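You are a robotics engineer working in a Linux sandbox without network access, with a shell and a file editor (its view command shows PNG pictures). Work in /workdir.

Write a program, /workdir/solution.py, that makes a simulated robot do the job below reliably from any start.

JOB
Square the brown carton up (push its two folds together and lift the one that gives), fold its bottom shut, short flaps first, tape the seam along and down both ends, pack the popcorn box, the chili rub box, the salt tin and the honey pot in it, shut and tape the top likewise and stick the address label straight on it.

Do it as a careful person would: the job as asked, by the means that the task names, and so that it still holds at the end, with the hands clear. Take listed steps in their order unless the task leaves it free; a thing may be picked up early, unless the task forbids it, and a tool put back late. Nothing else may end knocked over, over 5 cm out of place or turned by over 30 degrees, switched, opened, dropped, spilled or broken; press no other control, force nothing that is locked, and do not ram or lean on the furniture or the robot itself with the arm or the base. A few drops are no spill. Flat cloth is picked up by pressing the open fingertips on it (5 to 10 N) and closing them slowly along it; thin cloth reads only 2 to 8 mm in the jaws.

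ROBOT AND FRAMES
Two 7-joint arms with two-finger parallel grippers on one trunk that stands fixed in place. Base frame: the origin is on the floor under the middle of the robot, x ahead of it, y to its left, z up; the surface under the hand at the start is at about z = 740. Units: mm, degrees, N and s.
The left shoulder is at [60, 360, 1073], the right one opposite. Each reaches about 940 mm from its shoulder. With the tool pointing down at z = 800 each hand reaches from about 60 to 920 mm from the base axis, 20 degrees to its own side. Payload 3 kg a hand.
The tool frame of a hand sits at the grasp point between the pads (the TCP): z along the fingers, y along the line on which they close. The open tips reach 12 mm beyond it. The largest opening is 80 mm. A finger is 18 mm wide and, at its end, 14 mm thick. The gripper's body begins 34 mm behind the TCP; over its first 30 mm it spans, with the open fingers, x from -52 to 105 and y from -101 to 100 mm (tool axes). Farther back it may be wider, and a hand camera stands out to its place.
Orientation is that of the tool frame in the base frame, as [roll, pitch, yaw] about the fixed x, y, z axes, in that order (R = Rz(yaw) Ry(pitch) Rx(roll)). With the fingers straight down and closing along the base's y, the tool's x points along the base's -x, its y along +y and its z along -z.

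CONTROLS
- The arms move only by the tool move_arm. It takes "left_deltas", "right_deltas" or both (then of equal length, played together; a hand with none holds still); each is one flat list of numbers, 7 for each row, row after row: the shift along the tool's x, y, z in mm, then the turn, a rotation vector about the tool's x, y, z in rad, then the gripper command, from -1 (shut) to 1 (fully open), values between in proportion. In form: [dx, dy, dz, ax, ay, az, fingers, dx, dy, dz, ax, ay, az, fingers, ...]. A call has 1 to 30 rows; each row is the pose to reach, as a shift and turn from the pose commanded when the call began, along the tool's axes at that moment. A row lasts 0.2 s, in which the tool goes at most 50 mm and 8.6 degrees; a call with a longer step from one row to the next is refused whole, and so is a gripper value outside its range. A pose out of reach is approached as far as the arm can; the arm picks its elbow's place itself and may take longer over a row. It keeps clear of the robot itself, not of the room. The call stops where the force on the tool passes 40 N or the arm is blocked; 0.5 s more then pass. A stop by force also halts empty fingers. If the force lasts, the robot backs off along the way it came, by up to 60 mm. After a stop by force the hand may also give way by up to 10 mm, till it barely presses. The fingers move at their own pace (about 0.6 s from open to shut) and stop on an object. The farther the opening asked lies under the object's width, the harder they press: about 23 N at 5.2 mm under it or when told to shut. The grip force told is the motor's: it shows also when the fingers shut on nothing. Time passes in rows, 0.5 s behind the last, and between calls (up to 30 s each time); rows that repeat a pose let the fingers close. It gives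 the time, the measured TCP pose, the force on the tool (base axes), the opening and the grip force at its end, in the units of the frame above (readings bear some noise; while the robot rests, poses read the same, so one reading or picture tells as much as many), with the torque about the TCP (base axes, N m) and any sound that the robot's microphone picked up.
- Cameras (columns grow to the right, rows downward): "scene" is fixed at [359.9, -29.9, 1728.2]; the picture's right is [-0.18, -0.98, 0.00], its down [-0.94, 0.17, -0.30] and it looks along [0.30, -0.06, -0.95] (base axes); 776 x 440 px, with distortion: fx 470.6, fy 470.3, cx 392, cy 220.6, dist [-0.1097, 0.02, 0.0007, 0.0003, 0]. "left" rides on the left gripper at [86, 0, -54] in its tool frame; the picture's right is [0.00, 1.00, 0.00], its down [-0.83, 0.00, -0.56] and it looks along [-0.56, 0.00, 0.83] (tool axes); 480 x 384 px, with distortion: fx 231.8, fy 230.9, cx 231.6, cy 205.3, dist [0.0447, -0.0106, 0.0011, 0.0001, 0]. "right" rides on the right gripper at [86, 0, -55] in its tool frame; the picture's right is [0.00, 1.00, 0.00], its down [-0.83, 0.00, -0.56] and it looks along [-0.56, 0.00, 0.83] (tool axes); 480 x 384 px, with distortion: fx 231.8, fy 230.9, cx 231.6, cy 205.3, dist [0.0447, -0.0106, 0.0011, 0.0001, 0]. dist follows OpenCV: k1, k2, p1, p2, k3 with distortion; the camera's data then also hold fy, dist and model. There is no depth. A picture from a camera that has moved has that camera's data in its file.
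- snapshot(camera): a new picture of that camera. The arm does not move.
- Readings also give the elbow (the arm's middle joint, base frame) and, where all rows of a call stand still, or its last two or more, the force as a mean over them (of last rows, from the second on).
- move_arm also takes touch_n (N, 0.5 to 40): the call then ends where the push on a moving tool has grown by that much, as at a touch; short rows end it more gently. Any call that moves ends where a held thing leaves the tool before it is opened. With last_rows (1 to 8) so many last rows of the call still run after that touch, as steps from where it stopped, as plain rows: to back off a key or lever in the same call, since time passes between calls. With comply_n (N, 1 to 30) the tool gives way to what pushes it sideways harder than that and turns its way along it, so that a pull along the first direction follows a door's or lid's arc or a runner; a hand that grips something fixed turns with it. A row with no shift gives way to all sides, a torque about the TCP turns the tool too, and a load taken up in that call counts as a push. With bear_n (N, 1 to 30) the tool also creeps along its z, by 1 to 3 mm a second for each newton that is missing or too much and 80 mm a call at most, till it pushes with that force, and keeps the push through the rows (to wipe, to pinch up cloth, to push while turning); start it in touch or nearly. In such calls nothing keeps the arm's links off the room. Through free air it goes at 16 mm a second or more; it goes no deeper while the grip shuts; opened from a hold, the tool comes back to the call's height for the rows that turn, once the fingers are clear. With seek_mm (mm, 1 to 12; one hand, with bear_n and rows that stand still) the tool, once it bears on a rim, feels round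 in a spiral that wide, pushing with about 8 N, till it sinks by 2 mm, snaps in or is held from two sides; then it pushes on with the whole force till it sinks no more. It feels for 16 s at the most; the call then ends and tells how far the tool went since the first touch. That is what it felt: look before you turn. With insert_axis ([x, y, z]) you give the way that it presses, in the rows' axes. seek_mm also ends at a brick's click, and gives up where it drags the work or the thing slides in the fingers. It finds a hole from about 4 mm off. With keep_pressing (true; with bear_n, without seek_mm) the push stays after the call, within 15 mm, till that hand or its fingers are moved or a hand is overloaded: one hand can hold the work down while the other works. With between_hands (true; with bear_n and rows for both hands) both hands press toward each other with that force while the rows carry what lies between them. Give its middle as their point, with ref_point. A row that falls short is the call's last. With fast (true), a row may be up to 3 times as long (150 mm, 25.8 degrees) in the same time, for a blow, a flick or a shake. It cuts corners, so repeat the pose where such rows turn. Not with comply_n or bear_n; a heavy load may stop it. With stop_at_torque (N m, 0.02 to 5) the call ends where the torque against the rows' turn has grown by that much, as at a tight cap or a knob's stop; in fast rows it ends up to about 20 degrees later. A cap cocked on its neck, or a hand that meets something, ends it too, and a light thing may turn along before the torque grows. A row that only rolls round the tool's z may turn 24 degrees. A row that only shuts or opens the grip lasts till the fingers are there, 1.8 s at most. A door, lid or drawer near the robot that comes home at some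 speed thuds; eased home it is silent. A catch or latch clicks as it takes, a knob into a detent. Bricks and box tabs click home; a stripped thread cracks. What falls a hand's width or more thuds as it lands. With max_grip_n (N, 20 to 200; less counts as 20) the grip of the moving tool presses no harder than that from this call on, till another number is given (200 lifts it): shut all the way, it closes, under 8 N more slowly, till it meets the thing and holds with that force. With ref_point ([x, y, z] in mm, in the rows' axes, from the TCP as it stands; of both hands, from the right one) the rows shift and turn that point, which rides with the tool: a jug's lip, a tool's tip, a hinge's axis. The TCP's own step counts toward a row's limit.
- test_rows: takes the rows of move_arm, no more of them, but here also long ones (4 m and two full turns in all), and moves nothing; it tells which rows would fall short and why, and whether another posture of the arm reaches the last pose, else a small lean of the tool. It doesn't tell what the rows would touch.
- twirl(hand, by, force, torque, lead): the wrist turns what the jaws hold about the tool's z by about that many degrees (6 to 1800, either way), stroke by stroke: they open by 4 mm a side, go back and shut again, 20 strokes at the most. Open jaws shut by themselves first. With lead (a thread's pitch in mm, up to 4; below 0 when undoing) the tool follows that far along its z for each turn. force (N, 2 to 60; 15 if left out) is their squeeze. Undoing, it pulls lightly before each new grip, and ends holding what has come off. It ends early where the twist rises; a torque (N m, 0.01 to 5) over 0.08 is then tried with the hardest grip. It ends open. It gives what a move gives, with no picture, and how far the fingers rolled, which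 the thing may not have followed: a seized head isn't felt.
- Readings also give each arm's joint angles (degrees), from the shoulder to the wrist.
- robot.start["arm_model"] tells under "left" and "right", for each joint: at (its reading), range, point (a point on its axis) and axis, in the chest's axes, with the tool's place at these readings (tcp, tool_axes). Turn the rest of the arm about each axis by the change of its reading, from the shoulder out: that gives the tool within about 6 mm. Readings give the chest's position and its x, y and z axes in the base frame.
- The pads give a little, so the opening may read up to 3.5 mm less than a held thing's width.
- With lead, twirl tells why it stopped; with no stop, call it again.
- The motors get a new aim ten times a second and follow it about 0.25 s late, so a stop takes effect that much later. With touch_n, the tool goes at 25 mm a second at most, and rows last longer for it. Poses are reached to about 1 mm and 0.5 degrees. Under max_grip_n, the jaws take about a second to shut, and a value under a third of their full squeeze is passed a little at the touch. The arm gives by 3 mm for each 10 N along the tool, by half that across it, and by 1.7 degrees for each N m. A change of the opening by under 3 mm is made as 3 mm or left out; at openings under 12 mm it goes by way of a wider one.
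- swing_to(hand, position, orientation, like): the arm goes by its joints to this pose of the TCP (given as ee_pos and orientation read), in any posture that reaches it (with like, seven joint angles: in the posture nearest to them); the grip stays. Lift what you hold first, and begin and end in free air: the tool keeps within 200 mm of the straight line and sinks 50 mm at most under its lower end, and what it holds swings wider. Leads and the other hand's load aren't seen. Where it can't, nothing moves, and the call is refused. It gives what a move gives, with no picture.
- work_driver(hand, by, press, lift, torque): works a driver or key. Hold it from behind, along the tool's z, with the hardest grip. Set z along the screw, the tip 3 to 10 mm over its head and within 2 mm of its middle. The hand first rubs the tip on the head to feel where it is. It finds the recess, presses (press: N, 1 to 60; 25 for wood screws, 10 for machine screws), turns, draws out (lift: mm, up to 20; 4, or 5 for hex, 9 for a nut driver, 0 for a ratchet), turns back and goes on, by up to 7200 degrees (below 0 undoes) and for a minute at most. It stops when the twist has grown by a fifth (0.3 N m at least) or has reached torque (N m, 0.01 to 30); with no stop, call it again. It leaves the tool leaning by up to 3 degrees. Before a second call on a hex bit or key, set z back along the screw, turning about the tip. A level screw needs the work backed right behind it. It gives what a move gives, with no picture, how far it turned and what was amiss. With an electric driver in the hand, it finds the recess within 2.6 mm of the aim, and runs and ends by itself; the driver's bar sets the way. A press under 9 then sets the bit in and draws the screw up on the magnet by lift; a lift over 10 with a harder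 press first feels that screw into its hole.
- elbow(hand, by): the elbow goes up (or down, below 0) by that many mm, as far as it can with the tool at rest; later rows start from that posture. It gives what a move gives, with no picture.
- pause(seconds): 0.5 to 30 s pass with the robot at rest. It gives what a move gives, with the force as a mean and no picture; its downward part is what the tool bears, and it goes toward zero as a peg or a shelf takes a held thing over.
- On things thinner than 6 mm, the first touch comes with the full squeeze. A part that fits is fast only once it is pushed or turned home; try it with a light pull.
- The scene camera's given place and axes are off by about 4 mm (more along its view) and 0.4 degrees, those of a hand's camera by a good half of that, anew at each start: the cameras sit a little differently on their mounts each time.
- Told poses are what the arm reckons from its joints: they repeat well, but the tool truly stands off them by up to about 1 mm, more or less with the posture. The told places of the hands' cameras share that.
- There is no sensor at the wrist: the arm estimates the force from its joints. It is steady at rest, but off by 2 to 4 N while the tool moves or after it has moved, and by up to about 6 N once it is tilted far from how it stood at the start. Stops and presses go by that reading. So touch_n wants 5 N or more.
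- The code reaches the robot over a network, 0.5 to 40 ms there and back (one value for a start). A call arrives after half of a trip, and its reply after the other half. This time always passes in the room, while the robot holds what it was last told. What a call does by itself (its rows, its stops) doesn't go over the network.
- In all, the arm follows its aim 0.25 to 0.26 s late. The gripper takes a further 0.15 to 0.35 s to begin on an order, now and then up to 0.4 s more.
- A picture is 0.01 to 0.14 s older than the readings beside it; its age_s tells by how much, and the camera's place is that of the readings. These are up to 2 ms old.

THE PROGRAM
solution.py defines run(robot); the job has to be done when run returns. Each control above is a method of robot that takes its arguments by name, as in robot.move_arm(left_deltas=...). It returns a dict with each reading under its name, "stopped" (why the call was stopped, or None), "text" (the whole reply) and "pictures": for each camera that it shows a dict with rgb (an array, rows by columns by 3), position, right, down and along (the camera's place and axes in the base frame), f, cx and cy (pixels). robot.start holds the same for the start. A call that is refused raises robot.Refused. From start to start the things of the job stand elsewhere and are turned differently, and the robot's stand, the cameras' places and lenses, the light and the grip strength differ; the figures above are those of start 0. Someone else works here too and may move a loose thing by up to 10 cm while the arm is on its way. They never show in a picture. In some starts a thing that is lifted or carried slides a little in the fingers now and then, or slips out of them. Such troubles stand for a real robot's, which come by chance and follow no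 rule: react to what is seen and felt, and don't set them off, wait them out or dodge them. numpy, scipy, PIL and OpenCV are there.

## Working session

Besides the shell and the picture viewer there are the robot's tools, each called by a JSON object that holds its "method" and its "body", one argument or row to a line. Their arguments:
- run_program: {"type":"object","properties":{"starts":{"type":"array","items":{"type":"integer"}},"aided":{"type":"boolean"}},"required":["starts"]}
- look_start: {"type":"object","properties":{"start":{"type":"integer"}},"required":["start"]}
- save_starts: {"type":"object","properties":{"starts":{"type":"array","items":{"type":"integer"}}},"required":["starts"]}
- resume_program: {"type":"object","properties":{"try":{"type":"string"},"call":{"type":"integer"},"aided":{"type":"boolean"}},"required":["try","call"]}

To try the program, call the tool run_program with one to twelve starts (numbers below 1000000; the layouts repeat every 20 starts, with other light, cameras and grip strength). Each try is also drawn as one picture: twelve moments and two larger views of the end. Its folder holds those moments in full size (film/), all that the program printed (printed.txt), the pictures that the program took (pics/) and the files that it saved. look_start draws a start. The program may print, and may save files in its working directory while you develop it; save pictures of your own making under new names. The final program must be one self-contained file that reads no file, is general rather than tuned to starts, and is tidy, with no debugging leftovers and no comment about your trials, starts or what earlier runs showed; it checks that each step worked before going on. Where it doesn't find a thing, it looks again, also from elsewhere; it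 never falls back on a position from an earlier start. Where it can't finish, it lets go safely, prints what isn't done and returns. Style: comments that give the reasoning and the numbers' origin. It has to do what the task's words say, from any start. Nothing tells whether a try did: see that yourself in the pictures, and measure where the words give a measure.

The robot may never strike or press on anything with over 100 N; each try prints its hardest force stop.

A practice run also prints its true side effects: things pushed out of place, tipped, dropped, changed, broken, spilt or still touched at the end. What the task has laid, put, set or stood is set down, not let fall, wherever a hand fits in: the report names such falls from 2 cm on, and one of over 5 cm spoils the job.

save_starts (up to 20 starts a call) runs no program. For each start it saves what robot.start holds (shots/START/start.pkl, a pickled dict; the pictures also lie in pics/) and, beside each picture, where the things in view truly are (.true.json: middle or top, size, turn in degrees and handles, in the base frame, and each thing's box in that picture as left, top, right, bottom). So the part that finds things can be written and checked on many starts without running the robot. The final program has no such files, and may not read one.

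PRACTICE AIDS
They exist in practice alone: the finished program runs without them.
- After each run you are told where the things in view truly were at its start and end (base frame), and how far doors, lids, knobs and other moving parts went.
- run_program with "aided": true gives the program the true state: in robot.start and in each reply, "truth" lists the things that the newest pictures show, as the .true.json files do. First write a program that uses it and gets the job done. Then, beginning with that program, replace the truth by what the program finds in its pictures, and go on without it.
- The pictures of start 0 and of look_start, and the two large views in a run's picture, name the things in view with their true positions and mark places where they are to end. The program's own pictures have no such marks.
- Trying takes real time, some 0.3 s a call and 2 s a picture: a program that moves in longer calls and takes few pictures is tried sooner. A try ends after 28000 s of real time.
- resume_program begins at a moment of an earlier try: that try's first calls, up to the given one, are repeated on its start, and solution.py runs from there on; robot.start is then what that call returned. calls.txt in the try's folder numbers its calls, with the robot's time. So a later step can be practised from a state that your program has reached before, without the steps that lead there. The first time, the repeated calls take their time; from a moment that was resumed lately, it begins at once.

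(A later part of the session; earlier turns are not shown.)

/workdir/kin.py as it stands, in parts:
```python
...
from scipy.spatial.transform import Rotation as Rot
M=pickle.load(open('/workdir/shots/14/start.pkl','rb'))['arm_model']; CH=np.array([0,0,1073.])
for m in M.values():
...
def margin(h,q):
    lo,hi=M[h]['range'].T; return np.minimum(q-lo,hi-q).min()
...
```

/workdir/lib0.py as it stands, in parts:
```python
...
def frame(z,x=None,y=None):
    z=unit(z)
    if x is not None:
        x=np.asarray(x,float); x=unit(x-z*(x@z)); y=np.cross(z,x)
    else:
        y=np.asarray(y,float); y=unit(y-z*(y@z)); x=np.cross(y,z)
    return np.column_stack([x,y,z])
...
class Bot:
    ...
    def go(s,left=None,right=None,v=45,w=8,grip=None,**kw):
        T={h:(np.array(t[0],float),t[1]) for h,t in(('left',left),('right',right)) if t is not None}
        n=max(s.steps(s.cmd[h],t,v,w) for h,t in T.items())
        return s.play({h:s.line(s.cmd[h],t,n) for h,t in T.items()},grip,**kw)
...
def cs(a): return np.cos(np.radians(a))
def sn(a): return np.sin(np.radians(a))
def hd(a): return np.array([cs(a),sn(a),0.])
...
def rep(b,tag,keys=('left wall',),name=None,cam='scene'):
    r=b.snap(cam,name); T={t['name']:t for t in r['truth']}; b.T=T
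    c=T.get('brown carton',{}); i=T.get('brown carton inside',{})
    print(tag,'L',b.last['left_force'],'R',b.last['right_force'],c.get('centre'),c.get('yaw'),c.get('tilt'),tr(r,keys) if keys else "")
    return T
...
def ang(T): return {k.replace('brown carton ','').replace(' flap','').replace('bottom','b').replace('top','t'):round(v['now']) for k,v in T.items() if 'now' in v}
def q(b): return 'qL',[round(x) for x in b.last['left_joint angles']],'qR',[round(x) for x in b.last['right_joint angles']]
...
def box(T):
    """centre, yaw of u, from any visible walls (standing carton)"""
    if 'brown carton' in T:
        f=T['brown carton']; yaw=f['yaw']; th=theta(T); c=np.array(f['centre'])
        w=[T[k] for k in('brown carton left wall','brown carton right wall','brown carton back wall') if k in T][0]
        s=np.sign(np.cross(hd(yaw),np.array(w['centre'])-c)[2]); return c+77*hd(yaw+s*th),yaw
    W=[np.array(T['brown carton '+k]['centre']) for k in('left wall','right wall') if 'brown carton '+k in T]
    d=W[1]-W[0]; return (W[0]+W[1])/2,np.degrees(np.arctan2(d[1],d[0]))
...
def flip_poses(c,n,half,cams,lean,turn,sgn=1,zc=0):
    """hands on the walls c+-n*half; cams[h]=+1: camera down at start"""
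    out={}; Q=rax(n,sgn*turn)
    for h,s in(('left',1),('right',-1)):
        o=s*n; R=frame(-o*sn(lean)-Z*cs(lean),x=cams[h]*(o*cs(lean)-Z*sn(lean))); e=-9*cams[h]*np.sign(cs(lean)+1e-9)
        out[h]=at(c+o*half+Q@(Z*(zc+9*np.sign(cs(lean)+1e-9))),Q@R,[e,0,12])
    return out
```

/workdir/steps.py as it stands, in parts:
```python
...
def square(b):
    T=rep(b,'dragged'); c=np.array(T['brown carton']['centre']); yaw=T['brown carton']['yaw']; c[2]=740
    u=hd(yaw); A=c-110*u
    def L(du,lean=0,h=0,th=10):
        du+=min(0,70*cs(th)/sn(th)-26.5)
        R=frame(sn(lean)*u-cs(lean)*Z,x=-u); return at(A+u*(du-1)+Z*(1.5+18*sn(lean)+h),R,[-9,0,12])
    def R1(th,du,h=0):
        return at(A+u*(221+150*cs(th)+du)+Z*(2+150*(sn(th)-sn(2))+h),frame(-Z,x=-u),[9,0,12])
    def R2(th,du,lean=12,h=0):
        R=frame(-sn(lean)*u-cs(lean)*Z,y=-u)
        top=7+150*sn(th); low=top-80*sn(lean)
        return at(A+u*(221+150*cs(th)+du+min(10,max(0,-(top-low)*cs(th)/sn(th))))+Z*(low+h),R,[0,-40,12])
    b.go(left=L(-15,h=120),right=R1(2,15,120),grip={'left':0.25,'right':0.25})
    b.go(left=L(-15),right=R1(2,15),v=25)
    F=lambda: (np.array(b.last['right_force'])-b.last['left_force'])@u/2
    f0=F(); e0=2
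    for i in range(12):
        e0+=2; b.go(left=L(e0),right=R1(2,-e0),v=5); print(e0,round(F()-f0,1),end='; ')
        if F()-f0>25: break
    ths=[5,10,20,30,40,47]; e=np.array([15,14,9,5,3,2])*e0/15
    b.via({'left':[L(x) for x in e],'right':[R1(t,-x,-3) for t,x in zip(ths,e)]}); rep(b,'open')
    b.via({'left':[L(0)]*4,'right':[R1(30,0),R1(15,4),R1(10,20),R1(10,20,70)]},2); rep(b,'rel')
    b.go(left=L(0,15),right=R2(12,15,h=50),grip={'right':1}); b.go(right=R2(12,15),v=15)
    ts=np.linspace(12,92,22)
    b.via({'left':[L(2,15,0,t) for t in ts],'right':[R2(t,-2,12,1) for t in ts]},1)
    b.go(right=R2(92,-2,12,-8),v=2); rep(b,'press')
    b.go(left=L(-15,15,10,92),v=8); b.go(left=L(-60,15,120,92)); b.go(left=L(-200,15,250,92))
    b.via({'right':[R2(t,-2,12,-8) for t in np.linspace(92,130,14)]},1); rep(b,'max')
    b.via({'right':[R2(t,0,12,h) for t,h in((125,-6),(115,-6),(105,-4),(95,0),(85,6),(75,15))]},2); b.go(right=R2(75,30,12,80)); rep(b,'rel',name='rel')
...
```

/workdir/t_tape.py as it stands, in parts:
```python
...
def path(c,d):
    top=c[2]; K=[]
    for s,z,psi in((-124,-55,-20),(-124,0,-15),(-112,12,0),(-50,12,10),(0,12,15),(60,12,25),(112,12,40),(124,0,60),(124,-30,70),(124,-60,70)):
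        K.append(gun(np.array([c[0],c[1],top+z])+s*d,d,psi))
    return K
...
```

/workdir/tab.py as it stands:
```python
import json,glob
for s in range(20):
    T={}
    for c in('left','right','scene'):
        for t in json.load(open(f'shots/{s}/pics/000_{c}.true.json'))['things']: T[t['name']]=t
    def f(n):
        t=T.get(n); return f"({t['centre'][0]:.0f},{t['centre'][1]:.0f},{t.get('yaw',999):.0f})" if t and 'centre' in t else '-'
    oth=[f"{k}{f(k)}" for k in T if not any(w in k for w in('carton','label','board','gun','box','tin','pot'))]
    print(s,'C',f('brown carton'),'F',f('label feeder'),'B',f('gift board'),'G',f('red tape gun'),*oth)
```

{"method": "resume_program", "body": {
  "try": "042_start14",
  "call": 272,
  "aided": true
}}

```text
start 14: the program ran to its end; ended at 393 s after 14 calls; force stops 0; side effects: parcel is still touched; parcel back is still touched; picture: runs/043_start14/film.png
truly, at the start (base frame, mm): brown carton middle [629.0, -185.0, 742.0], turned -90.0 degrees; popcorn box middle [700.0, 32.0, 771.0], turned -90.0 degrees; brown carton inside top [581.0, -185.0, 818.0], turned -90.0 degrees; chili rub box middle [700.0, 138.0, 768.0], turned -90.0 degrees; salt tin middle [796.0, 35.0, 772.0], turned -90.0 degrees; honey pot middle [796.0, 135.0, 775.0], turned -90.0 degrees; address label middle [537.0, 60.0, 815.0], turned -90.0 degrees; brown carton back wall middle [629.0, -335.0, 751.0], turned to 178.0 degrees (shut 90.0, open 0.0); brown carton back bottom flap middle [537.0, -335.0, 751.0], turned to 0.0 degrees (shut 90.0, open 0.0); brown carton back top flap middle [720.0, -335.0, 751.0], turned to 0.0 degrees (shut 90.0, open 0.0); brown carton front bottom flap middle [537.0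, -185.0, 742.0], turned to 0.0 degrees (shut 90.0, open 0.0); label feeder middle [563.0, 60.0, 777.0], turned -90.0 degrees; brown carton left bottom flap middle [541.0, -150.0, 748.0], turned to 0.0 degrees (shut 90.0, open 0.0); brown carton left wall middle [629.0, -150.0, 748.0], turned to 2.0 degrees (shut 90.0, open 0.0); brown carton front top flap middle [720.0, -185.0, 742.0], turned to 0.0 degrees (shut 90.0, open 0.0); red tape gun middle [659.0, -559.0, 769.0], turned 0.0 degrees
truly, at the end (base frame, mm): brown carton middle [622.0, -265.0, 869.0], turned 1.0 degrees; popcorn box middle [700.0, 32.0, 771.0], turned -90.0 degrees; brown carton inside top [621.0, -188.0, 916.0], turned 1.0 degrees; chili rub box middle [700.0, 138.0, 768.0], turned -90.0 degrees; salt tin middle [796.0, 35.0, 772.0], turned -90.0 degrees; honey pot middle [796.0, 135.0, 775.0], turned -90.0 degrees; address label middle [537.0, 60.0, 815.0], turned -90.0 degrees; brown carton back wall middle [622.0, -111.0, 869.0], turned to 91.0 degrees (shut 90.0, open 0.0); brown carton front bottom flap middle [622.0, -227.0, 922.0], turned to 90.2 degrees (shut 90.0, open 0.0); brown carton back bottom flap middle [623.0, -150.0, 922.0], turned to 90.2 degrees (shut 90.0, open 0.0); brown carton right bottom flap middle [696.0, -186.0, 918.0], turned to 89.9 degrees (shut 90.0, open 0.0); brown carton left bottom flap middle [549.0, -190.0, 918.0], turned to 89.9 degrees (shut 90.0, open 0.0); brown carton back top flap middle [622.0, -112.0, 778.0], turned to 1.1 degrees (shut 90.0, open 0.0); brown carton front top flap middle [622.0, -265.0, 778.0], turned to 0.3 degrees (shut 90.0, open 0.0); brown carton right wall middle [734.0, -186.0, 869.0], turned to 89.0 degrees (shut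 90.0, open 0.0); brown carton left wall middle [510.0, -190.0, 869.0], turned to 89.0 degrees (shut 90.0, open 0.0)
truly, parts that move: brown carton back wall turns from 90 (shut) to 0 (open) degrees: 178 at the start, 91 to 178 on the way, 91 at the end; brown carton back bottom flap turns from 90 (shut) to 0 (open) degrees: 0 at the start, 0 to 90.3 on the way, 90.2 at the end; brown carton back top flap turns from 90 (shut) to 0 (open) degrees: 0 at the start, 0 to 1.5 on the way, 1.1 at the end; brown carton front bottom flap turns from 90 (shut) to 0 (open) degrees: 0 at the start, 0 to 90.3 on the way, 90.2 at the end; brown carton left bottom flap turns from 90 (shut) to 0 (open) degrees: 0 at the start, 0 to 90 on the way, 89.9 at the end; brown carton left wall turns from 90 (shut) to 0 (open) degrees: 2 at the start, 2 to 89 on the way, 89 at the end; brown carton front top flap turns from 90 (shut) to 0 (open) degrees: 0 at the start, 0 to 0.3 on the way, 0.3 at the end; brown carton right bottom flap turns from 90 (shut) to 0 (open) degrees: 90 at the start, 89.9 to 90 on the way, 89.9 at the end
s L [-0.2, 12.0, -1.0] R [0.4, -15.3, -2.1] [622.0, -266.0, 869.0] 1.0 90 C left wall:89.0
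[ 622. -189.  869.] 1.0
[623.5 -96.5 879.1] [ 620.50172413 -103.16383285  880.12132034] [ 624.2 -282.9  880.8] [ 623.49827587 -274.83616715  880.12132034]
0 L [-0.6, 26.5, -0.7] R [-0.5, -30.2, -1.7] [622.0, -265.0, 869.0] 1.0 90 C back wall:91.0
l p=[623.8, -95.5, 880.1] o=[-179.9, 44.5, 91.1] F=[-0.6, 26.5, -0.7] T=[0.43, -0.06, 0.04] w=79.9 r p=[625.4, -281.6, 880.9] o=[-179.8, 44.4, -89.0] F=[-0.5, -30.2, -1.7] T=[-0.05, -0.01, -0.09] w=79.9
2 L [-0.8, 26.6, -1.1] R [0.4, -31.7, -2.2] [622.0, -265.0, 869.0] 1.0 90 C back wall:91.0
l p=[623.5, -95.4, 881.6] o=[-179.9, 44.5, 91.1] F=[-0.8, 26.6, -1.1] T=[0.26, -0.08, -0.12] w=79.9 r p=[625.1, -281.7, 882.3] o=[-179.8, 44.4, -89.0] F=[0.4, -31.7, -2.2] T=[0.1, 0.07, -0.03] w=79.9
5 L [-0.1, 27.1, -0.6] R [-0.4, -30.1, -0.8] [622.0, -265.0, 869.0] 1.0 90 C back wall:91.0
l p=[623.8, -95.6, 885.0] o=[-180.0, 44.6, 91.1] F=[-0.1, 27.1, -0.6] T=[0.26, -0.02, -0.22] w=79.9 r p=[624.8, -281.7, 885.8] o=[-179.8, 44.4, -89.0] F=[-0.4, -30.1, -0.8] T=[-0.07, 0.08, -0.05] w=79.9
10 L [-0.7, 26.9, -0.5] R [-0.4, -29.4, -1.4] [622.0, -265.0, 869.0] 1.0 90 C back wall:91.0
l p=[623.7, -95.4, 889.7] o=[-179.9, 44.6, 91.1] F=[-0.7, 26.9, -0.5] T=[0.19, 0.03, -0.11] w=79.9 r p=[624.8, -281.6, 891.4] o=[-179.8, 44.5, -89.0] F=[-0.4, -29.4, -1.4] T=[-0.15, 0.06, -0.05] w=79.9
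20 L [-0.2, 27.2, -0.7] R [0.7, -31.0, -2.8] [622.0, -265.0, 869.0] 1.0 90 C back wall:91.0
l p=[623.9, -95.3, 900.5] o=[180.0, 44.5, 91.0] F=[-0.2, 27.2, -0.7] T=[0.26, 0.11, -0.18] w=79.9 r p=[625.4, -281.6, 900.7] o=[-179.8, 44.5, -89.0] F=[0.7, -31.0, -2.8] T=[0.04, 0.11, 0.01] w=79.9
30 L [0.1, 26.7, -1.5] R [0.9, -30.3, -1.2] [622.0, -265.0, 869.0] 1.0 90 C back wall:91.0
l p=[623.4, -95.4, 909.5] o=[-179.8, 44.5, 91.2] F=[0.1, 26.7, -1.5] T=[0.33, 0.07, -0.24] w=79.9 r p=[625.3, -281.9, 911.1] o=[-179.7, 44.5, -88.9] F=[0.9, -30.3, -1.2] T=[-0.06, 0.1, 0.04] w=79.9
```

```bash
cd /workdir; cat > solution.py <<'E'
import sys; sys.path.insert(0,'/workdir')
from steps import *
def run(robot):
    b=Bot(robot); b.last=robot.pause(seconds=0.5); b.g={'left':1,'right':1}
    T=rep(b,'s'); c,yaw=box(T); n=hd(yaw+90); cams={'left':1,'right':1}
    P=lambda c,half,l,t=0: flip_poses(c,n,half,cams,l,t)
    b.go(**P(c,75,45),v=3); b.go(**P(c+X*10,75,45),v=3); rep(b,'x+10',()); c=c-Y*70; b.go(**P(c,75,45),v=10); b.go(**P(c,90,45),v=5)
    for l,g in((60,1),(75,1),(85,1),(89.9,1),(45,-1),(75,-1)):
        T=rep(b,'c',()); c,yaw=box(T); n=hd(yaw+90); c[2]=875
        b.go(**P(c,95,l),grip={'left':g,'right':g}); b.go(**P(c,74,l),v=4); b.go(**P(c+Z*10,74,l),v=3); T=rep(b,(l,g),()); print('    z',box(T)[0][2]); b.go(**P(c,74,l),v=3); b.go(**P(c,95,l),v=4)
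E
```

```text
(no output)
```

{"method": "resume_program", "body": {
  "try": "042_start14",
  "call": 272,
  "aided": true
}}

```text
start 14: the program ran to its end; ended at 437 s after 49 calls; force stops 0; side effects: none; picture: runs/044_start14/film.png
truly, at the start (base frame, mm): brown carton middle [629.0, -185.0, 742.0], turned -90.0 degrees; popcorn box middle [700.0, 32.0, 771.0], turned -90.0 degrees; brown carton inside top [581.0, -185.0, 818.0], turned -90.0 degrees; chili rub box middle [700.0, 138.0, 768.0], turned -90.0 degrees; salt tin middle [796.0, 35.0, 772.0], turned -90.0 degrees; honey pot middle [796.0, 135.0, 775.0], turned -90.0 degrees; address label middle [537.0, 60.0, 815.0], turned -90.0 degrees; brown carton back wall middle [629.0, -335.0, 751.0], turned to 178.0 degrees (shut 90.0, open 0.0); brown carton back bottom flap middle [537.0, -335.0, 751.0], turned to 0.0 degrees (shut 90.0, open 0.0); brown carton back top flap middle [720.0, -335.0, 751.0], turned to 0.0 degrees (shut 90.0, open 0.0); brown carton front bottom flap middle [537.0, -185.0, 742.0], turned to 0.0 degrees (shut 90.0, open 0.0); label feeder middle [563.0, 60.0, 777.0], turned -90.0 degrees; brown carton left bottom flap middle [541.0, -150.0, 748.0], turned to 0.0 degrees (shut 90.0, open 0.0); brown carton left wall middle [629.0, -150.0, 748.0], turned to 2.0 degrees (shut 90.0, open 0.0); brown carton front top flap middle [720.0, -185.0, 742.0], turned to 0.0 degrees (shut 90.0, open 0.0); red tape gun middle [659.0, -559.0, 769.0], turned 0.0 degrees
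truly, at the end (base frame, mm): brown carton middle [626.0, -336.0, 869.0], turned 1.0 degrees; brown carton inside top [624.0, -259.0, 916.0], turned 1.0 degrees; chili rub box middle [700.0, 138.0, 768.0], turned -90.0 degrees; honey pot middle [796.0, 135.0, 775.0], turned -90.0 degrees; address label middle [537.0, 60.0, 815.0], turned -90.0 degrees; brown carton back wall middle [625.0, -182.0, 869.0], turned to 91.1 degrees (shut 90.0, open 0.0); brown carton back bottom flap middle [626.0, -221.0, 922.0], turned to 90.0 degrees (shut 90.0, open 0.0); brown carton front bottom flap middle [625.0, -298.0, 922.0], turned to 90.1 degrees (shut 90.0, open 0.0); brown carton front top flap middle [626.0, -336.0, 778.0], turned to 0.5 degrees (shut 90.0, open 0.0); brown carton back top flap middle [626.0, -183.0, 778.0], turned to 1.2 degrees (shut 90.0, open 0.0); brown carton left bottom flap middle [552.0, -261.0, 918.0], turned to 89.8 degrees (shut 90.0, open 0.0); brown carton right bottom flap middle [699.0, -257.0, 918.0], turned to 89.8 degrees (shut 90.0, open 0.0); brown carton left wall middle [514.0, -261.0, 869.0], turned to 88.9 degrees (shut 90.0, open 0.0); brown carton left top flap middle [514.0, -261.0, 782.0], turned to -0.0 degrees (shut 90.0, open 0.0); brown carton right top flap middle [738.0, -257.0, 782.0], turned to -0.0 degrees (shut 90.0, open 0.0); label feeder middle [563.0, 60.0, 777.0], turned -90.0 degrees
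truly, parts that move: brown carton back wall turns from 90 (shut) to 0 (open) degrees: 178 at the start, 91 to 178 on the way, 91.1 at the end; brown carton back bottom flap turns from 90 (shut) to 0 (open) degrees: 0 at the start, 0 to 90.3 on the way, 90 at the end; brown carton back top flap turns from 90 (shut) to 0 (open) degrees: 0 at the start, 0 to 1.7 on the way, 1.2 at the end; brown carton front bottom flap turns from 90 (shut) to 0 (open) degrees: 0 at the start, 0 to 90.3 on the way, 90.1 at the end; brown carton left bottom flap turns from 90 (shut) to 0 (open) degrees: 0 at the start, 0 to 90 on the way, 89.8 at the end; brown carton left wall turns from 90 (shut) to 0 (open) degrees: 2 at the start, 2 to 89 on the way, 88.9 at the end; brown carton front top flap turns from 90 (shut) to 0 (open) degrees: 0 at the start, 0 to 0.6 on the way, 0.5 at the end; brown carton right bottom flap turns from 90 (shut) to 0 (open) degrees: 90 at the start, 89.8 to 90 on the way, 89.8 at the end
s L [-0.2, 12.0, -1.0] R [0.4, -15.3, -2.1] [622.0, -266.0, 869.0] 1.0 90 C left wall:89.0
x+10 L [-0.6, 18.3, -1.3] R [-0.3, -21.8, -0.3] [622.0, -265.0, 869.0] 1.0 90 
c L [0.8, -3.4, -0.1] R [-0.5, 2.0, -1.2] [625.0, -336.0, 869.0] 1.0 90 
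(60, 1) L [1.8, 19.5, -1.0] R [0.8, -22.4, -2.0] [625.0, -336.0, 869.0] 1.0 90 
    z 869.0
c L [1.8, -3.6, -1.3] R [-0.9, 1.6, -2.0] [625.0, -336.0, 869.0] 1.0 90 
(75, 1) L [0.0, 19.6, -2.0] R [3.8, -22.0, -4.0] [627.0, -337.0, 879.0] 1.0 91 
    z 879.0
c L [4.1, -3.6, -1.2] R [0.9, 0.2, -0.7] [625.0, -336.0, 869.0] 1.0 90 
(85, 1) L [1.5, 19.5, -2.0] R [2.6, -22.9, -1.9] [627.0, -337.0, 879.0] 1.0 91 
    z 879.0
c L [3.4, -3.6, -0.4] R [1.6, 1.5, -0.4] [625.0, -336.0, 869.0] 1.0 90 
(89.9, 1) L [0.5, 21.1, -1.0] R [2.4, -24.2, -3.7] [628.0, -337.0, 878.0] 1.0 91 
    z 878.0
c L [4.3, -3.2, -0.4] R [0.7, -0.7, -1.5] [625.0, -336.0, 869.0] 1.0 90 
(45, -1) L [-0.3, 19.9, -2.1] R [-0.7, -22.8, -1.8] [625.0, -337.0, 869.0] 1.0 90 
    z 869.0
c L [0.9, -3.0, -0.8] R [-0.2, -0.8, -2.6] [626.0, -336.0, 869.0] 1.0 90 
(75, -1) L [1.5, 17.9, -1.7] R [0.0, -22.4, -2.2] [628.0, -337.0, 879.0] 0.0 91 
    z 879.0
```

```bash
cd /workdir; tail -1 runs/044_start14/calls.txt; cat > solution.py <<'E'
import sys; sys.path.insert(0,'/workdir')
from steps import *
def run(robot):
    b=Bot(robot); b.last=robot.pause(seconds=0.5); b.g={'left':1,'right':1}
    T=rep(b,'s'); c,yaw=box(T); n=hd(yaw+90); cams={'left':1,'right':1}
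    P=lambda c,half,l,t=0: flip_poses(c,n,half,cams,l,t,1,-25)
    b.go(**P(c,95,75),v=30,grip=b.g); print(q(b))
    F=lambda:(np.array(b.last['left_force'])-b.last['right_force'])@n/2
    b.go(**P(c,85,75),v=5); f0=F()
    for half in(79,77,75,73,71):
        b.go(**P(c,half,75),v=2); print(half,round(F()-f0,1),end='; ')
        if F()-f0>13: break
    H=lambda l: half
    g=np.array([620,-340,869.])
    def run(keys,tag):
        K=[P(c_,H(l),l,t) for c_,l,t in keys]; b.via({h:[k[h] for k in K] for h in cams},1); rep(b,tag+f' F={F()-f0:.1f}',(),name=tag)
    run([(c+(g-c)*k+Z*90*min(1,2*k),75+15*max(0,2*k-1),0) for k in np.linspace(0,1,11)[1:]],'up')
    run([(g+Z*90,90,t) for t in np.linspace(0,90,14)[1:]],'t90')
    run([(g+Z*90,90,t) for t in np.linspace(90,180,14)[1:]],'t180')
    run([(g+Z*(90-70*k),90+15*k,180) for k in np.linspace(0,1,6)[1:]],'lean')
    run([(g+Z*z,105,180) for z in np.linspace(20,-66,6)[1:]],'low')
    for z in(-72,-76): run([(g+Z*z,105,180)],f'z{z}')
    b.go(**P(g-Z*76,100,105,180),v=4); T=rep(b,'rel',name='rel'); print(ang(T),q(b))
E
```

```text
321 437.4 s move_arm
```

{"method": "resume_program", "body": {
  "try": "044_start14",
  "call": 321,
  "aided": true
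}}

```text
start 14: the program ran to its end; ended at 463 s after 25 calls; force stops 0; side effects: none; picture: runs/045_start14/film.png
truly, at the start (base frame, mm): brown carton middle [629.0, -185.0, 742.0], turned -90.0 degrees; popcorn box middle [700.0, 32.0, 771.0], turned -90.0 degrees; brown carton inside top [581.0, -185.0, 818.0], turned -90.0 degrees; chili rub box middle [700.0, 138.0, 768.0], turned -90.0 degrees; salt tin middle [796.0, 35.0, 772.0], turned -90.0 degrees; honey pot middle [796.0, 135.0, 775.0], turned -90.0 degrees; address label middle [537.0, 60.0, 815.0], turned -90.0 degrees; brown carton back wall middle [629.0, -335.0, 751.0], turned to 178.0 degrees (shut 90.0, open 0.0); brown carton back bottom flap middle [537.0, -335.0, 751.0], turned to 0.0 degrees (shut 90.0, open 0.0); brown carton back top flap middle [720.0, -335.0, 751.0], turned to 0.0 degrees (shut 90.0, open 0.0); brown carton front bottom flap middle [537.0, -185.0, 742.0], turned to 0.0 degrees (shut 90.0, open 0.0); label feeder middle [563.0, 60.0, 777.0], turned -90.0 degrees; brown carton left bottom flap middle [541.0, -150.0, 748.0], turned to 0.0 degrees (shut 90.0, open 0.0); brown carton left wall middle [629.0, -150.0, 748.0], turned to 2.0 degrees (shut 90.0, open 0.0); brown carton front top flap middle [720.0, -185.0, 742.0], turned to 0.0 degrees (shut 90.0, open 0.0); red tape gun middle [659.0, -559.0, 769.0], turned 0.0 degrees
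truly, at the end (base frame, mm): brown carton middle [624.0, -417.0, 795.0], turned -179.0 degrees; brown carton inside top [623.0, -340.0, 748.0], turned -179.0 degrees; chili rub box middle [700.0, 138.0, 768.0], turned -90.0 degrees; salt tin middle [796.0, 35.0, 772.0], turned -90.0 degrees; honey pot middle [796.0, 135.0, 775.0], turned -90.0 degrees; address label middle [537.0, 60.0, 815.0], turned -90.0 degrees; brown carton back wall middle [619.0, -263.0, 795.0], turned to 91.1 degrees (shut 90.0, open 0.0); brown carton front top flap middle [624.0, -417.0, 886.0], turned to 0.4 degrees (shut 90.0, open 0.0); brown carton back top flap middle [619.0, -264.0, 886.0], turned to 0.5 degrees (shut 90.0, open 0.0); brown carton front bottom flap middle [624.0, -378.0, 742.0], turned to 90.1 degrees (shut 90.0, open 0.0); brown carton back bottom flap middle [620.0, -301.0, 742.0], turned to 89.9 degrees (shut 90.0, open 0.0); brown carton right bottom flap middle [548.0, -340.0, 746.0], turned to 89.8 degrees (shut 90.0, open 0.0); brown carton left bottom flap middle [695.0, -339.0, 746.0], turned to 89.8 degrees (shut 90.0, open 0.0); brown carton right wall middle [510.0, -342.0, 795.0], turned to 88.9 degrees (shut 90.0, open 0.0); brown carton left wall middle [734.0, -338.0, 795.0], turned to 88.9 degrees (shut 90.0, open 0.0); brown carton right top flap middle [510.0, -342.0, 882.0], turned to -0.0 degrees (shut 90.0, open 0.0)
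truly, parts that move: brown carton back wall turns from 90 (shut) to 0 (open) degrees: 178 at the start, 91 to 178 on the way, 91.1 at the end; brown carton back bottom flap turns from 90 (shut) to 0 (open) degrees: 0 at the start, 0 to 90.3 on the way, 89.9 at the end; brown carton back top flap turns from 90 (shut) to 0 (open) degrees: 0 at the start, 0 to 1.7 on the way, 0.5 at the end; brown carton front bottom flap turns from 90 (shut) to 0 (open) degrees: 0 at the start, 0 to 90.3 on the way, 90.1 at the end; brown carton left bottom flap turns from 90 (shut) to 0 (open) degrees: 0 at the start, 0 to 90 on the way, 89.8 at the end; brown carton left wall turns from 90 (shut) to 0 (open) degrees: 2 at the start, 2 to 89 on the way, 88.9 at the end; brown carton front top flap turns from 90 (shut) to 0 (open) degrees: 0 at the start, 0 to 0.6 on the way, 0.4 at the end; brown carton right bottom flap turns from 90 (shut) to 0 (open) degrees: 90 at the start, 89.8 to 90 on the way, 89.8 at the end
s L [2.5, -3.6, -0.9] R [-0.6, 2.6, -2.6] [626.0, -336.0, 869.0] 1.0 90 C left wall:88.9
('qL', [4, 59, 39, 90, 84, 36, -143], 'qR', [-74, 74, 63, 108, 8, 60, -116])
79 0.9; 77 3.6; 75 6.6; 73 9.9; 71 13.4; up F=14.1 L [1.9, 11.3, -1.7] R [3.9, -14.2, -2.4] [621.0, -417.0, 958.0] 1.0 90 
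t90 F=13.0 L [0.4, 10.4, -2.0] R [0.4, -12.9, -1.8] [623.0, -417.0, 960.0] 140.0 90 
t180 F=15.1 L [-0.8, 12.0, -1.7] R [3.4, -15.4, -1.9] [625.0, -418.0, 958.0] -180.0 90 
lean F=13.2 L [-0.9, 9.9, -2.2] R [3.3, -13.7, -1.2] [624.0, -418.0, 888.0] -180.0 90 
low F=13.4 L [-0.5, 9.5, -1.8] R [4.2, -14.4, -0.9] [625.0, -418.0, 803.0] -180.0 90 
z-72 F=12.7 L [0.0, 9.9, -2.3] R [3.1, -12.7, -1.7] [624.0, -418.0, 796.0] -180.0 90 
z-76 F=12.9 L [-1.6, 10.3, 3.2] R [3.7, -12.6, 6.1] [624.0, -418.0, 795.0] -180.0 90 
rel L [2.5, -3.2, -1.2] R [-0.8, 2.3, -2.4] [624.0, -417.0, 795.0] -179.0 90 C left wall:88.9
{'back wall': 91, 'front t': 0, 'back t': 0, 'front b': 90, 'back b': 90, 'right b': 90, 'left b': 90, 'right wall': 89, 'left wall': 89, 'right t': 0} ('qL', [14, 69, 39, 76, 81, 32, 40], 'qR', [-56, 57, 34, 96, 35, 79, 43])
```

```bash
cd /workdir; tail -1 runs/045_start14/calls.txt; cat > t1.py <<'E'
from lib0 import *; import kin
def show(h,tag,p,R,q0):
    q,e=kin.ik(h,np.array(p,float),R,q0,it=100); print(tag,'m',round(kin.margin(h,q)),'e',round(e),np.round(q).astype(int).tolist()); return q
for yaw in(0,-20):
  n=hd(90+yaw)
  for t,l,z in((28,20,785),(-10,12,785),(28,15,820),(-25,5,820)):
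    show('left',(yaw,t,l),np.array([610,-240,z])-n*t,frame(-Z*cs(l)-n*sn(l),x=-n),[22,41,20,91,55,34,84])
for p in((700,32,785),(725,10,785),(796,35,785),(820,10,785)):
  for a,l in((180,12),(180,20),(0,12),(0,20),(-90,15),(-45,15),(-135,15)):
    x=hd(a); show('left',(p,a,l),p,frame(-Z*cs(l)+x*sn(l),x=x),[10,30,5,90,0,56,{180:30,0:-150,-90:100,-45:-190,-135:80}[a]])
E
python3 t1.py
```

```text
346 463.0 s snapshot
(0, 28, 20) m 4 e 0 [63, 80, -39, 44, 63, 56, 115]
(0, -10, 12) m 5 e 0 [68, 78, -47, 53, 63, 61, 114]
(0, 28, 15) m 0 e 4 [64, 80, -47, 39, 62, 65, 119]
(0, -25, 5) m 3 e 0 [71, 77, -55, 52, 62, 70, 116]
(-20, 28, 20) m 18 e 0 [54, 80, -22, 35, 45, 62, 101]
(-20, -10, 12) m 20 e 0 [58, 77, -32, 43, 48, 64, 99]
(-20, 28, 15) m 13 e 0 [54, 79, -25, 31, 41, 68, 106]
(-20, -25, 5) m 17 e 0 [62, 75, -40, 44, 47, 70, 102]
((700, 32, 785), 180, 12) m 40 e 0 [22, 59, 6, 67, 0, 64, 25]
((700, 32, 785), 180, 20) m 32 e 0 [22, 67, 5, 52, 3, 79, 24]
((700, 32, 785), 0, 12) m 50 e 0 [18, 49, 10, 92, -26, 31, -135]
((700, 32, 785), 0, 20) m 51 e 0 [25, 48, 2, 97, -31, 20, -127]
((700, 32, 785), -90, 15) m 37 e 0 [51, 56, -33, 85, 56, 49, 82]
((700, 32, 785), -45, 15) m 37 e 0 [-12, 62, 45, 92, -58, 36, -168]
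((700, 32, 785), -135, 15) m 44 e 0 [26, 55, -3, 75, 20, 56, 58]
((725, 10, 785), 180, 12) m 30 e 0 [24, 69, 4, 48, 1, 73, 26]
((725, 10, 785), 180, 20) m 20 e 20 [23, 79, 8, 30, 1, 89, 26]
((725, 10, 785), 0, 12) m 45 e 0 [20, 54, 11, 82, -24, 35, -136]
((725, 10, 785), 0, 20) m 47 e 0 [25, 52, 4, 88, -29, 25, -129]
((725, 10, 785), -90, 15) m 33 e 0 [49, 62, -34, 75, 56, 53, 86]
((725, 10, 785), -45, 15) m 33 e 0 [-8, 66, 45, 83, -56, 39, -171]
((725, 10, 785), -135, 15) m 36 e 0 [27, 63, -3, 61, 19, 62, 60]
((796, 35, 785), 180, 12) m 0 e 33 [23, 99, 4, 6, 0, 100, 23]
((796, 35, 785), 180, 20) m 17 e 195 [21, 82, 6, 31, 1, 97, 22]
((796, 35, 785), 0, 12) m 33 e 0 [17, 66, 12, 61, -22, 44, -145]
((796, 35, 785), 0, 20) m 37 e 0 [19, 62, 8, 70, -27, 32, -138]
((796, 35, 785), -90, 15) m 25 e 0 [35, 74, -28, 49, 47, 61, 93]
((796, 35, 785), -45, 15) m 24 e 0 [-4, 75, 46, 63, -51, 47, -183]
((796, 35, 785), -135, 15) m 20 e 84 [17, 79, 12, 31, 1, 76, 64]
((820, 10, 785), 180, 12) m 48 e 216 [21, 51, 4, 81, 1, 58, 23]
((820, 10, 785), 180, 20) m 0 e 214 [25, 99, 6, 6, 1, 125, 24]
((820, 10, 785), 0, 12) m 18 e 0 [24, 81, 5, 31, -11, 57, -150]
((820, 10, 785), 0, 20) m 28 e 0 [22, 71, 7, 53, -23, 40, -142]
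((820, 10, 785), -90, 15) m 11 e 31 [20, 82, 8, 28, 6, 64, 108]
((820, 10, 785), -45, 15) m 18 e 0 [7, 81, 41, 43, -42, 52, -191]
((820, 10, 785), -135, 15) m 13 e 197 [21, 86, 12, 24, 1, 87, 66]
```

```bash
cd /workdir; python3 tab.py | cut -c1-230; cat > t1.py <<'E'
from lib0 import *; import kin
for cam,q0 in((-1,[22,41,20,91,55,34,84]),(1,[22,41,20,91,20,50,-80])):
 for cx,cy in((560,-190),(560,-220),(590,-210)):
  for yaw in(15,0,-15,-30):
    n=hd(90+yaw)*cam; o=[]
    for t,l,z in((25,14,780),(-4,12,780),(28,12,820),(-22,8,820)):
        q,e=kin.ik('left',np.array([cx,cy,z])+n*t,frame(-Z*cs(l)+n*sn(l),x=n),q0,it=80); o.append(f'm{kin.margin("left",q):.0f} e{e:.0f} q4={q[3]:.0f} q7={q[6]:.0f}')
    print(cam,cx,cy,yaw,' | '.join(o))
E
python3 t1.py
```

```text
0 C (613,-196,-108) F (566,75,-101) B (752,94,-89) G -
1 C (680,-177,-110) F (557,66,-76) B (758,73,-94) G -
2 C (612,-204,-107) F (577,48,-92) B - G -
3 C (612,-211,-81) F - B - G -
4 C (614,-172,-104) F (548,71,-88) B (760,90,-97) G -
5 C (680,-177,-126) F (538,38,-76) B (760,89,-104) G -
6 C (645,-200,-74) F (539,78,-90) B (743,76,-101) G - napkin(883,410,999)
7 C (670,-190,-100) F (562,63,-103) B - G -
8 C (569,-193,-75) F (551,71,-107) B (743,105,-89) G -
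9 C (604,-187,-97) F (544,29,-70) B - G (659,-544,-5)
10 C (650,-186,-121) F (559,60,-107) B (768,83,-104) G -
11 C (634,-165,-80) F (537,45,-93) B - G -
12 C - F (557,31,-97) B (767,90,-99) G - napkin(883,410,999)
13 C (678,-187,-100) F (549,51,-112) B (749,77,-93) G -
14 C (629,-185,-90) F (563,60,-90) B - G (659,-559,0)
15 C (616,-185,-81) F (572,84,-85) B - G (657,-564,7)
16 C (624,-167,-99) F (567,85,-85) B - G -
17 C (623,-195,-102) F (532,82,-97) B - G -
18 C (585,-218,-96) F (554,31,-99) B (752,64,-101) G -
19 C (658,-201,-83) F (551,35,-82) B (758,77,-96) G -
-1 560 -190 15 m0 e1 q4=75 q7=119 | m2 e0 q4=81 q7=117 | m0 e9 q4=74 q7=119 | m1 e0 q4=85 q7=118
-1 560 -190 0 m14 e0 q4=74 q7=105 | m16 e0 q4=80 q7=103 | m11 e0 q4=74 q7=108 | m15 e0 q4=83 q7=104
-1 560 -190 -15 m26 e0 q4=74 q7=93 | m28 e0 q4=78 q7=91 | m24 e0 q4=74 q7=95 | m27 e0 q4=81 q7=92
-1 560 -190 -30 m37 e0 q4=73 q7=82 | m38 e0 q4=75 q7=81 | m34 e0 q4=74 q7=85 | m36 e0 q4=78 q7=83
-1 560 -220 15 m0 e18 q4=66 q7=119 | m0 e7 q4=74 q7=119 | m0 e25 q4=65 q7=119 | m0 e8 q4=78 q7=119
-1 560 -220 0 m9 e0 q4=66 q7=110 | m12 e0 q4=73 q7=107 | m6 e0 q4=65 q7=113 | m11 e0 q4=76 q7=108
-1 560 -220 -15 m21 e0 q4=65 q7=98 | m24 e0 q4=70 q7=95 | m19 e0 q4=65 q7=100 | m23 e0 q4=73 q7=96
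-1 560 -220 -30 m32 e0 q4=64 q7=87 | m34 e0 q4=67 q7=85 | m31 e0 q4=65 q7=88 | m33 e0 q4=70 q7=86
-1 590 -210 15 m0 e18 q4=61 q7=119 | m0 e6 q4=70 q7=119 | m0 e26 q4=60 q7=119 | m0 e7 q4=73 q7=119
-1 590 -210 0 m8 e0 q4=60 q7=111 | m12 e0 q4=68 q7=107 | m6 e0 q4=60 q7=113 | m11 e0 q4=71 q7=108
-1 590 -210 -15 m21 e0 q4=59 q7=98 | m23 e0 q4=65 q7=96 | m19 e0 q4=59 q7=100 | m23 e0 q4=68 q7=96
-1 590 -210 -30 m30 e0 q4=57 q7=87 | m32 e0 q4=61 q7=85 | m30 e0 q4=58 q7=89 | m33 e0 q4=63 q7=86
1 560 -190 15 m37 e0 q4=63 q7=-25 | m31 e0 q4=51 q7=-25 | m44 e0 q4=69 q7=-25 | m34 e0 q4=52 q7=-25
1 560 -190 0 m38 e0 q4=65 q7=-37 | m33 e0 q4=56 q7=-37 | m44 e0 q4=70 q7=-38 | m37 e0 q4=57 q7=-38
1 560 -190 -15 m39 e0 q4=67 q7=-50 | m36 e0 q4=61 q7=-50 | m45 e0 q4=71 q7=-51 | m40 e0 q4=62 q7=-51
1 560 -190 -30 m40 e0 q4=70 q7=-62 | m38 e0 q4=66 q7=-62 | m45 e0 q4=73 q7=-64 | m42 e0 q4=68 q7=-63
1 560 -220 15 m30 e0 q4=49 q7=-24 | m21 e6 q4=33 q7=-24 | m38 e0 q4=58 q7=-24 | m24 e5 q4=32 q7=-24
1 560 -220 0 m31 e0 q4=52 q7=-37 | m19 e0 q4=30 q7=-37 | m38 e0 q4=59 q7=-37 | m24 e0 q4=32 q7=-38
1 560 -220 -15 m33 e0 q4=55 q7=-50 | m27 e0 q4=45 q7=-50 | m39 e0 q4=61 q7=-51 | m31 e0 q4=46 q7=-50
1 560 -220 -30 m34 e0 q4=58 q7=-62 | m32 e0 q4=53 q7=-62 | m40 e0 q4=62 q7=-64 | m36 e0 q4=55 q7=-63
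1 590 -210 15 m21 e0 q4=33 q7=-26 | m20 e40 q4=30 q7=-26 | m33 e0 q4=49 q7=-27 | m20 e17 q4=27 q7=-26
1 590 -210 0 m25 e0 q4=40 q7=-40 | m15 e13 q4=22 q7=-40 | m34 e0 q4=51 q7=-40 | m15 e12 q4=21 q7=-40
1 590 -210 -15 m28 e0 q4=46 q7=-53 | m17 e1 q4=27 q7=-54 | m35 e0 q4=53 q7=-53 | m21 e0 q4=27 q7=-54
1 590 -210 -30 m30 e0 q4=51 q7=-65 | m27 e0 q4=44 q7=-65 | m36 e0 q4=56 q7=-67 | m31 e0 q4=47 q7=-66
```

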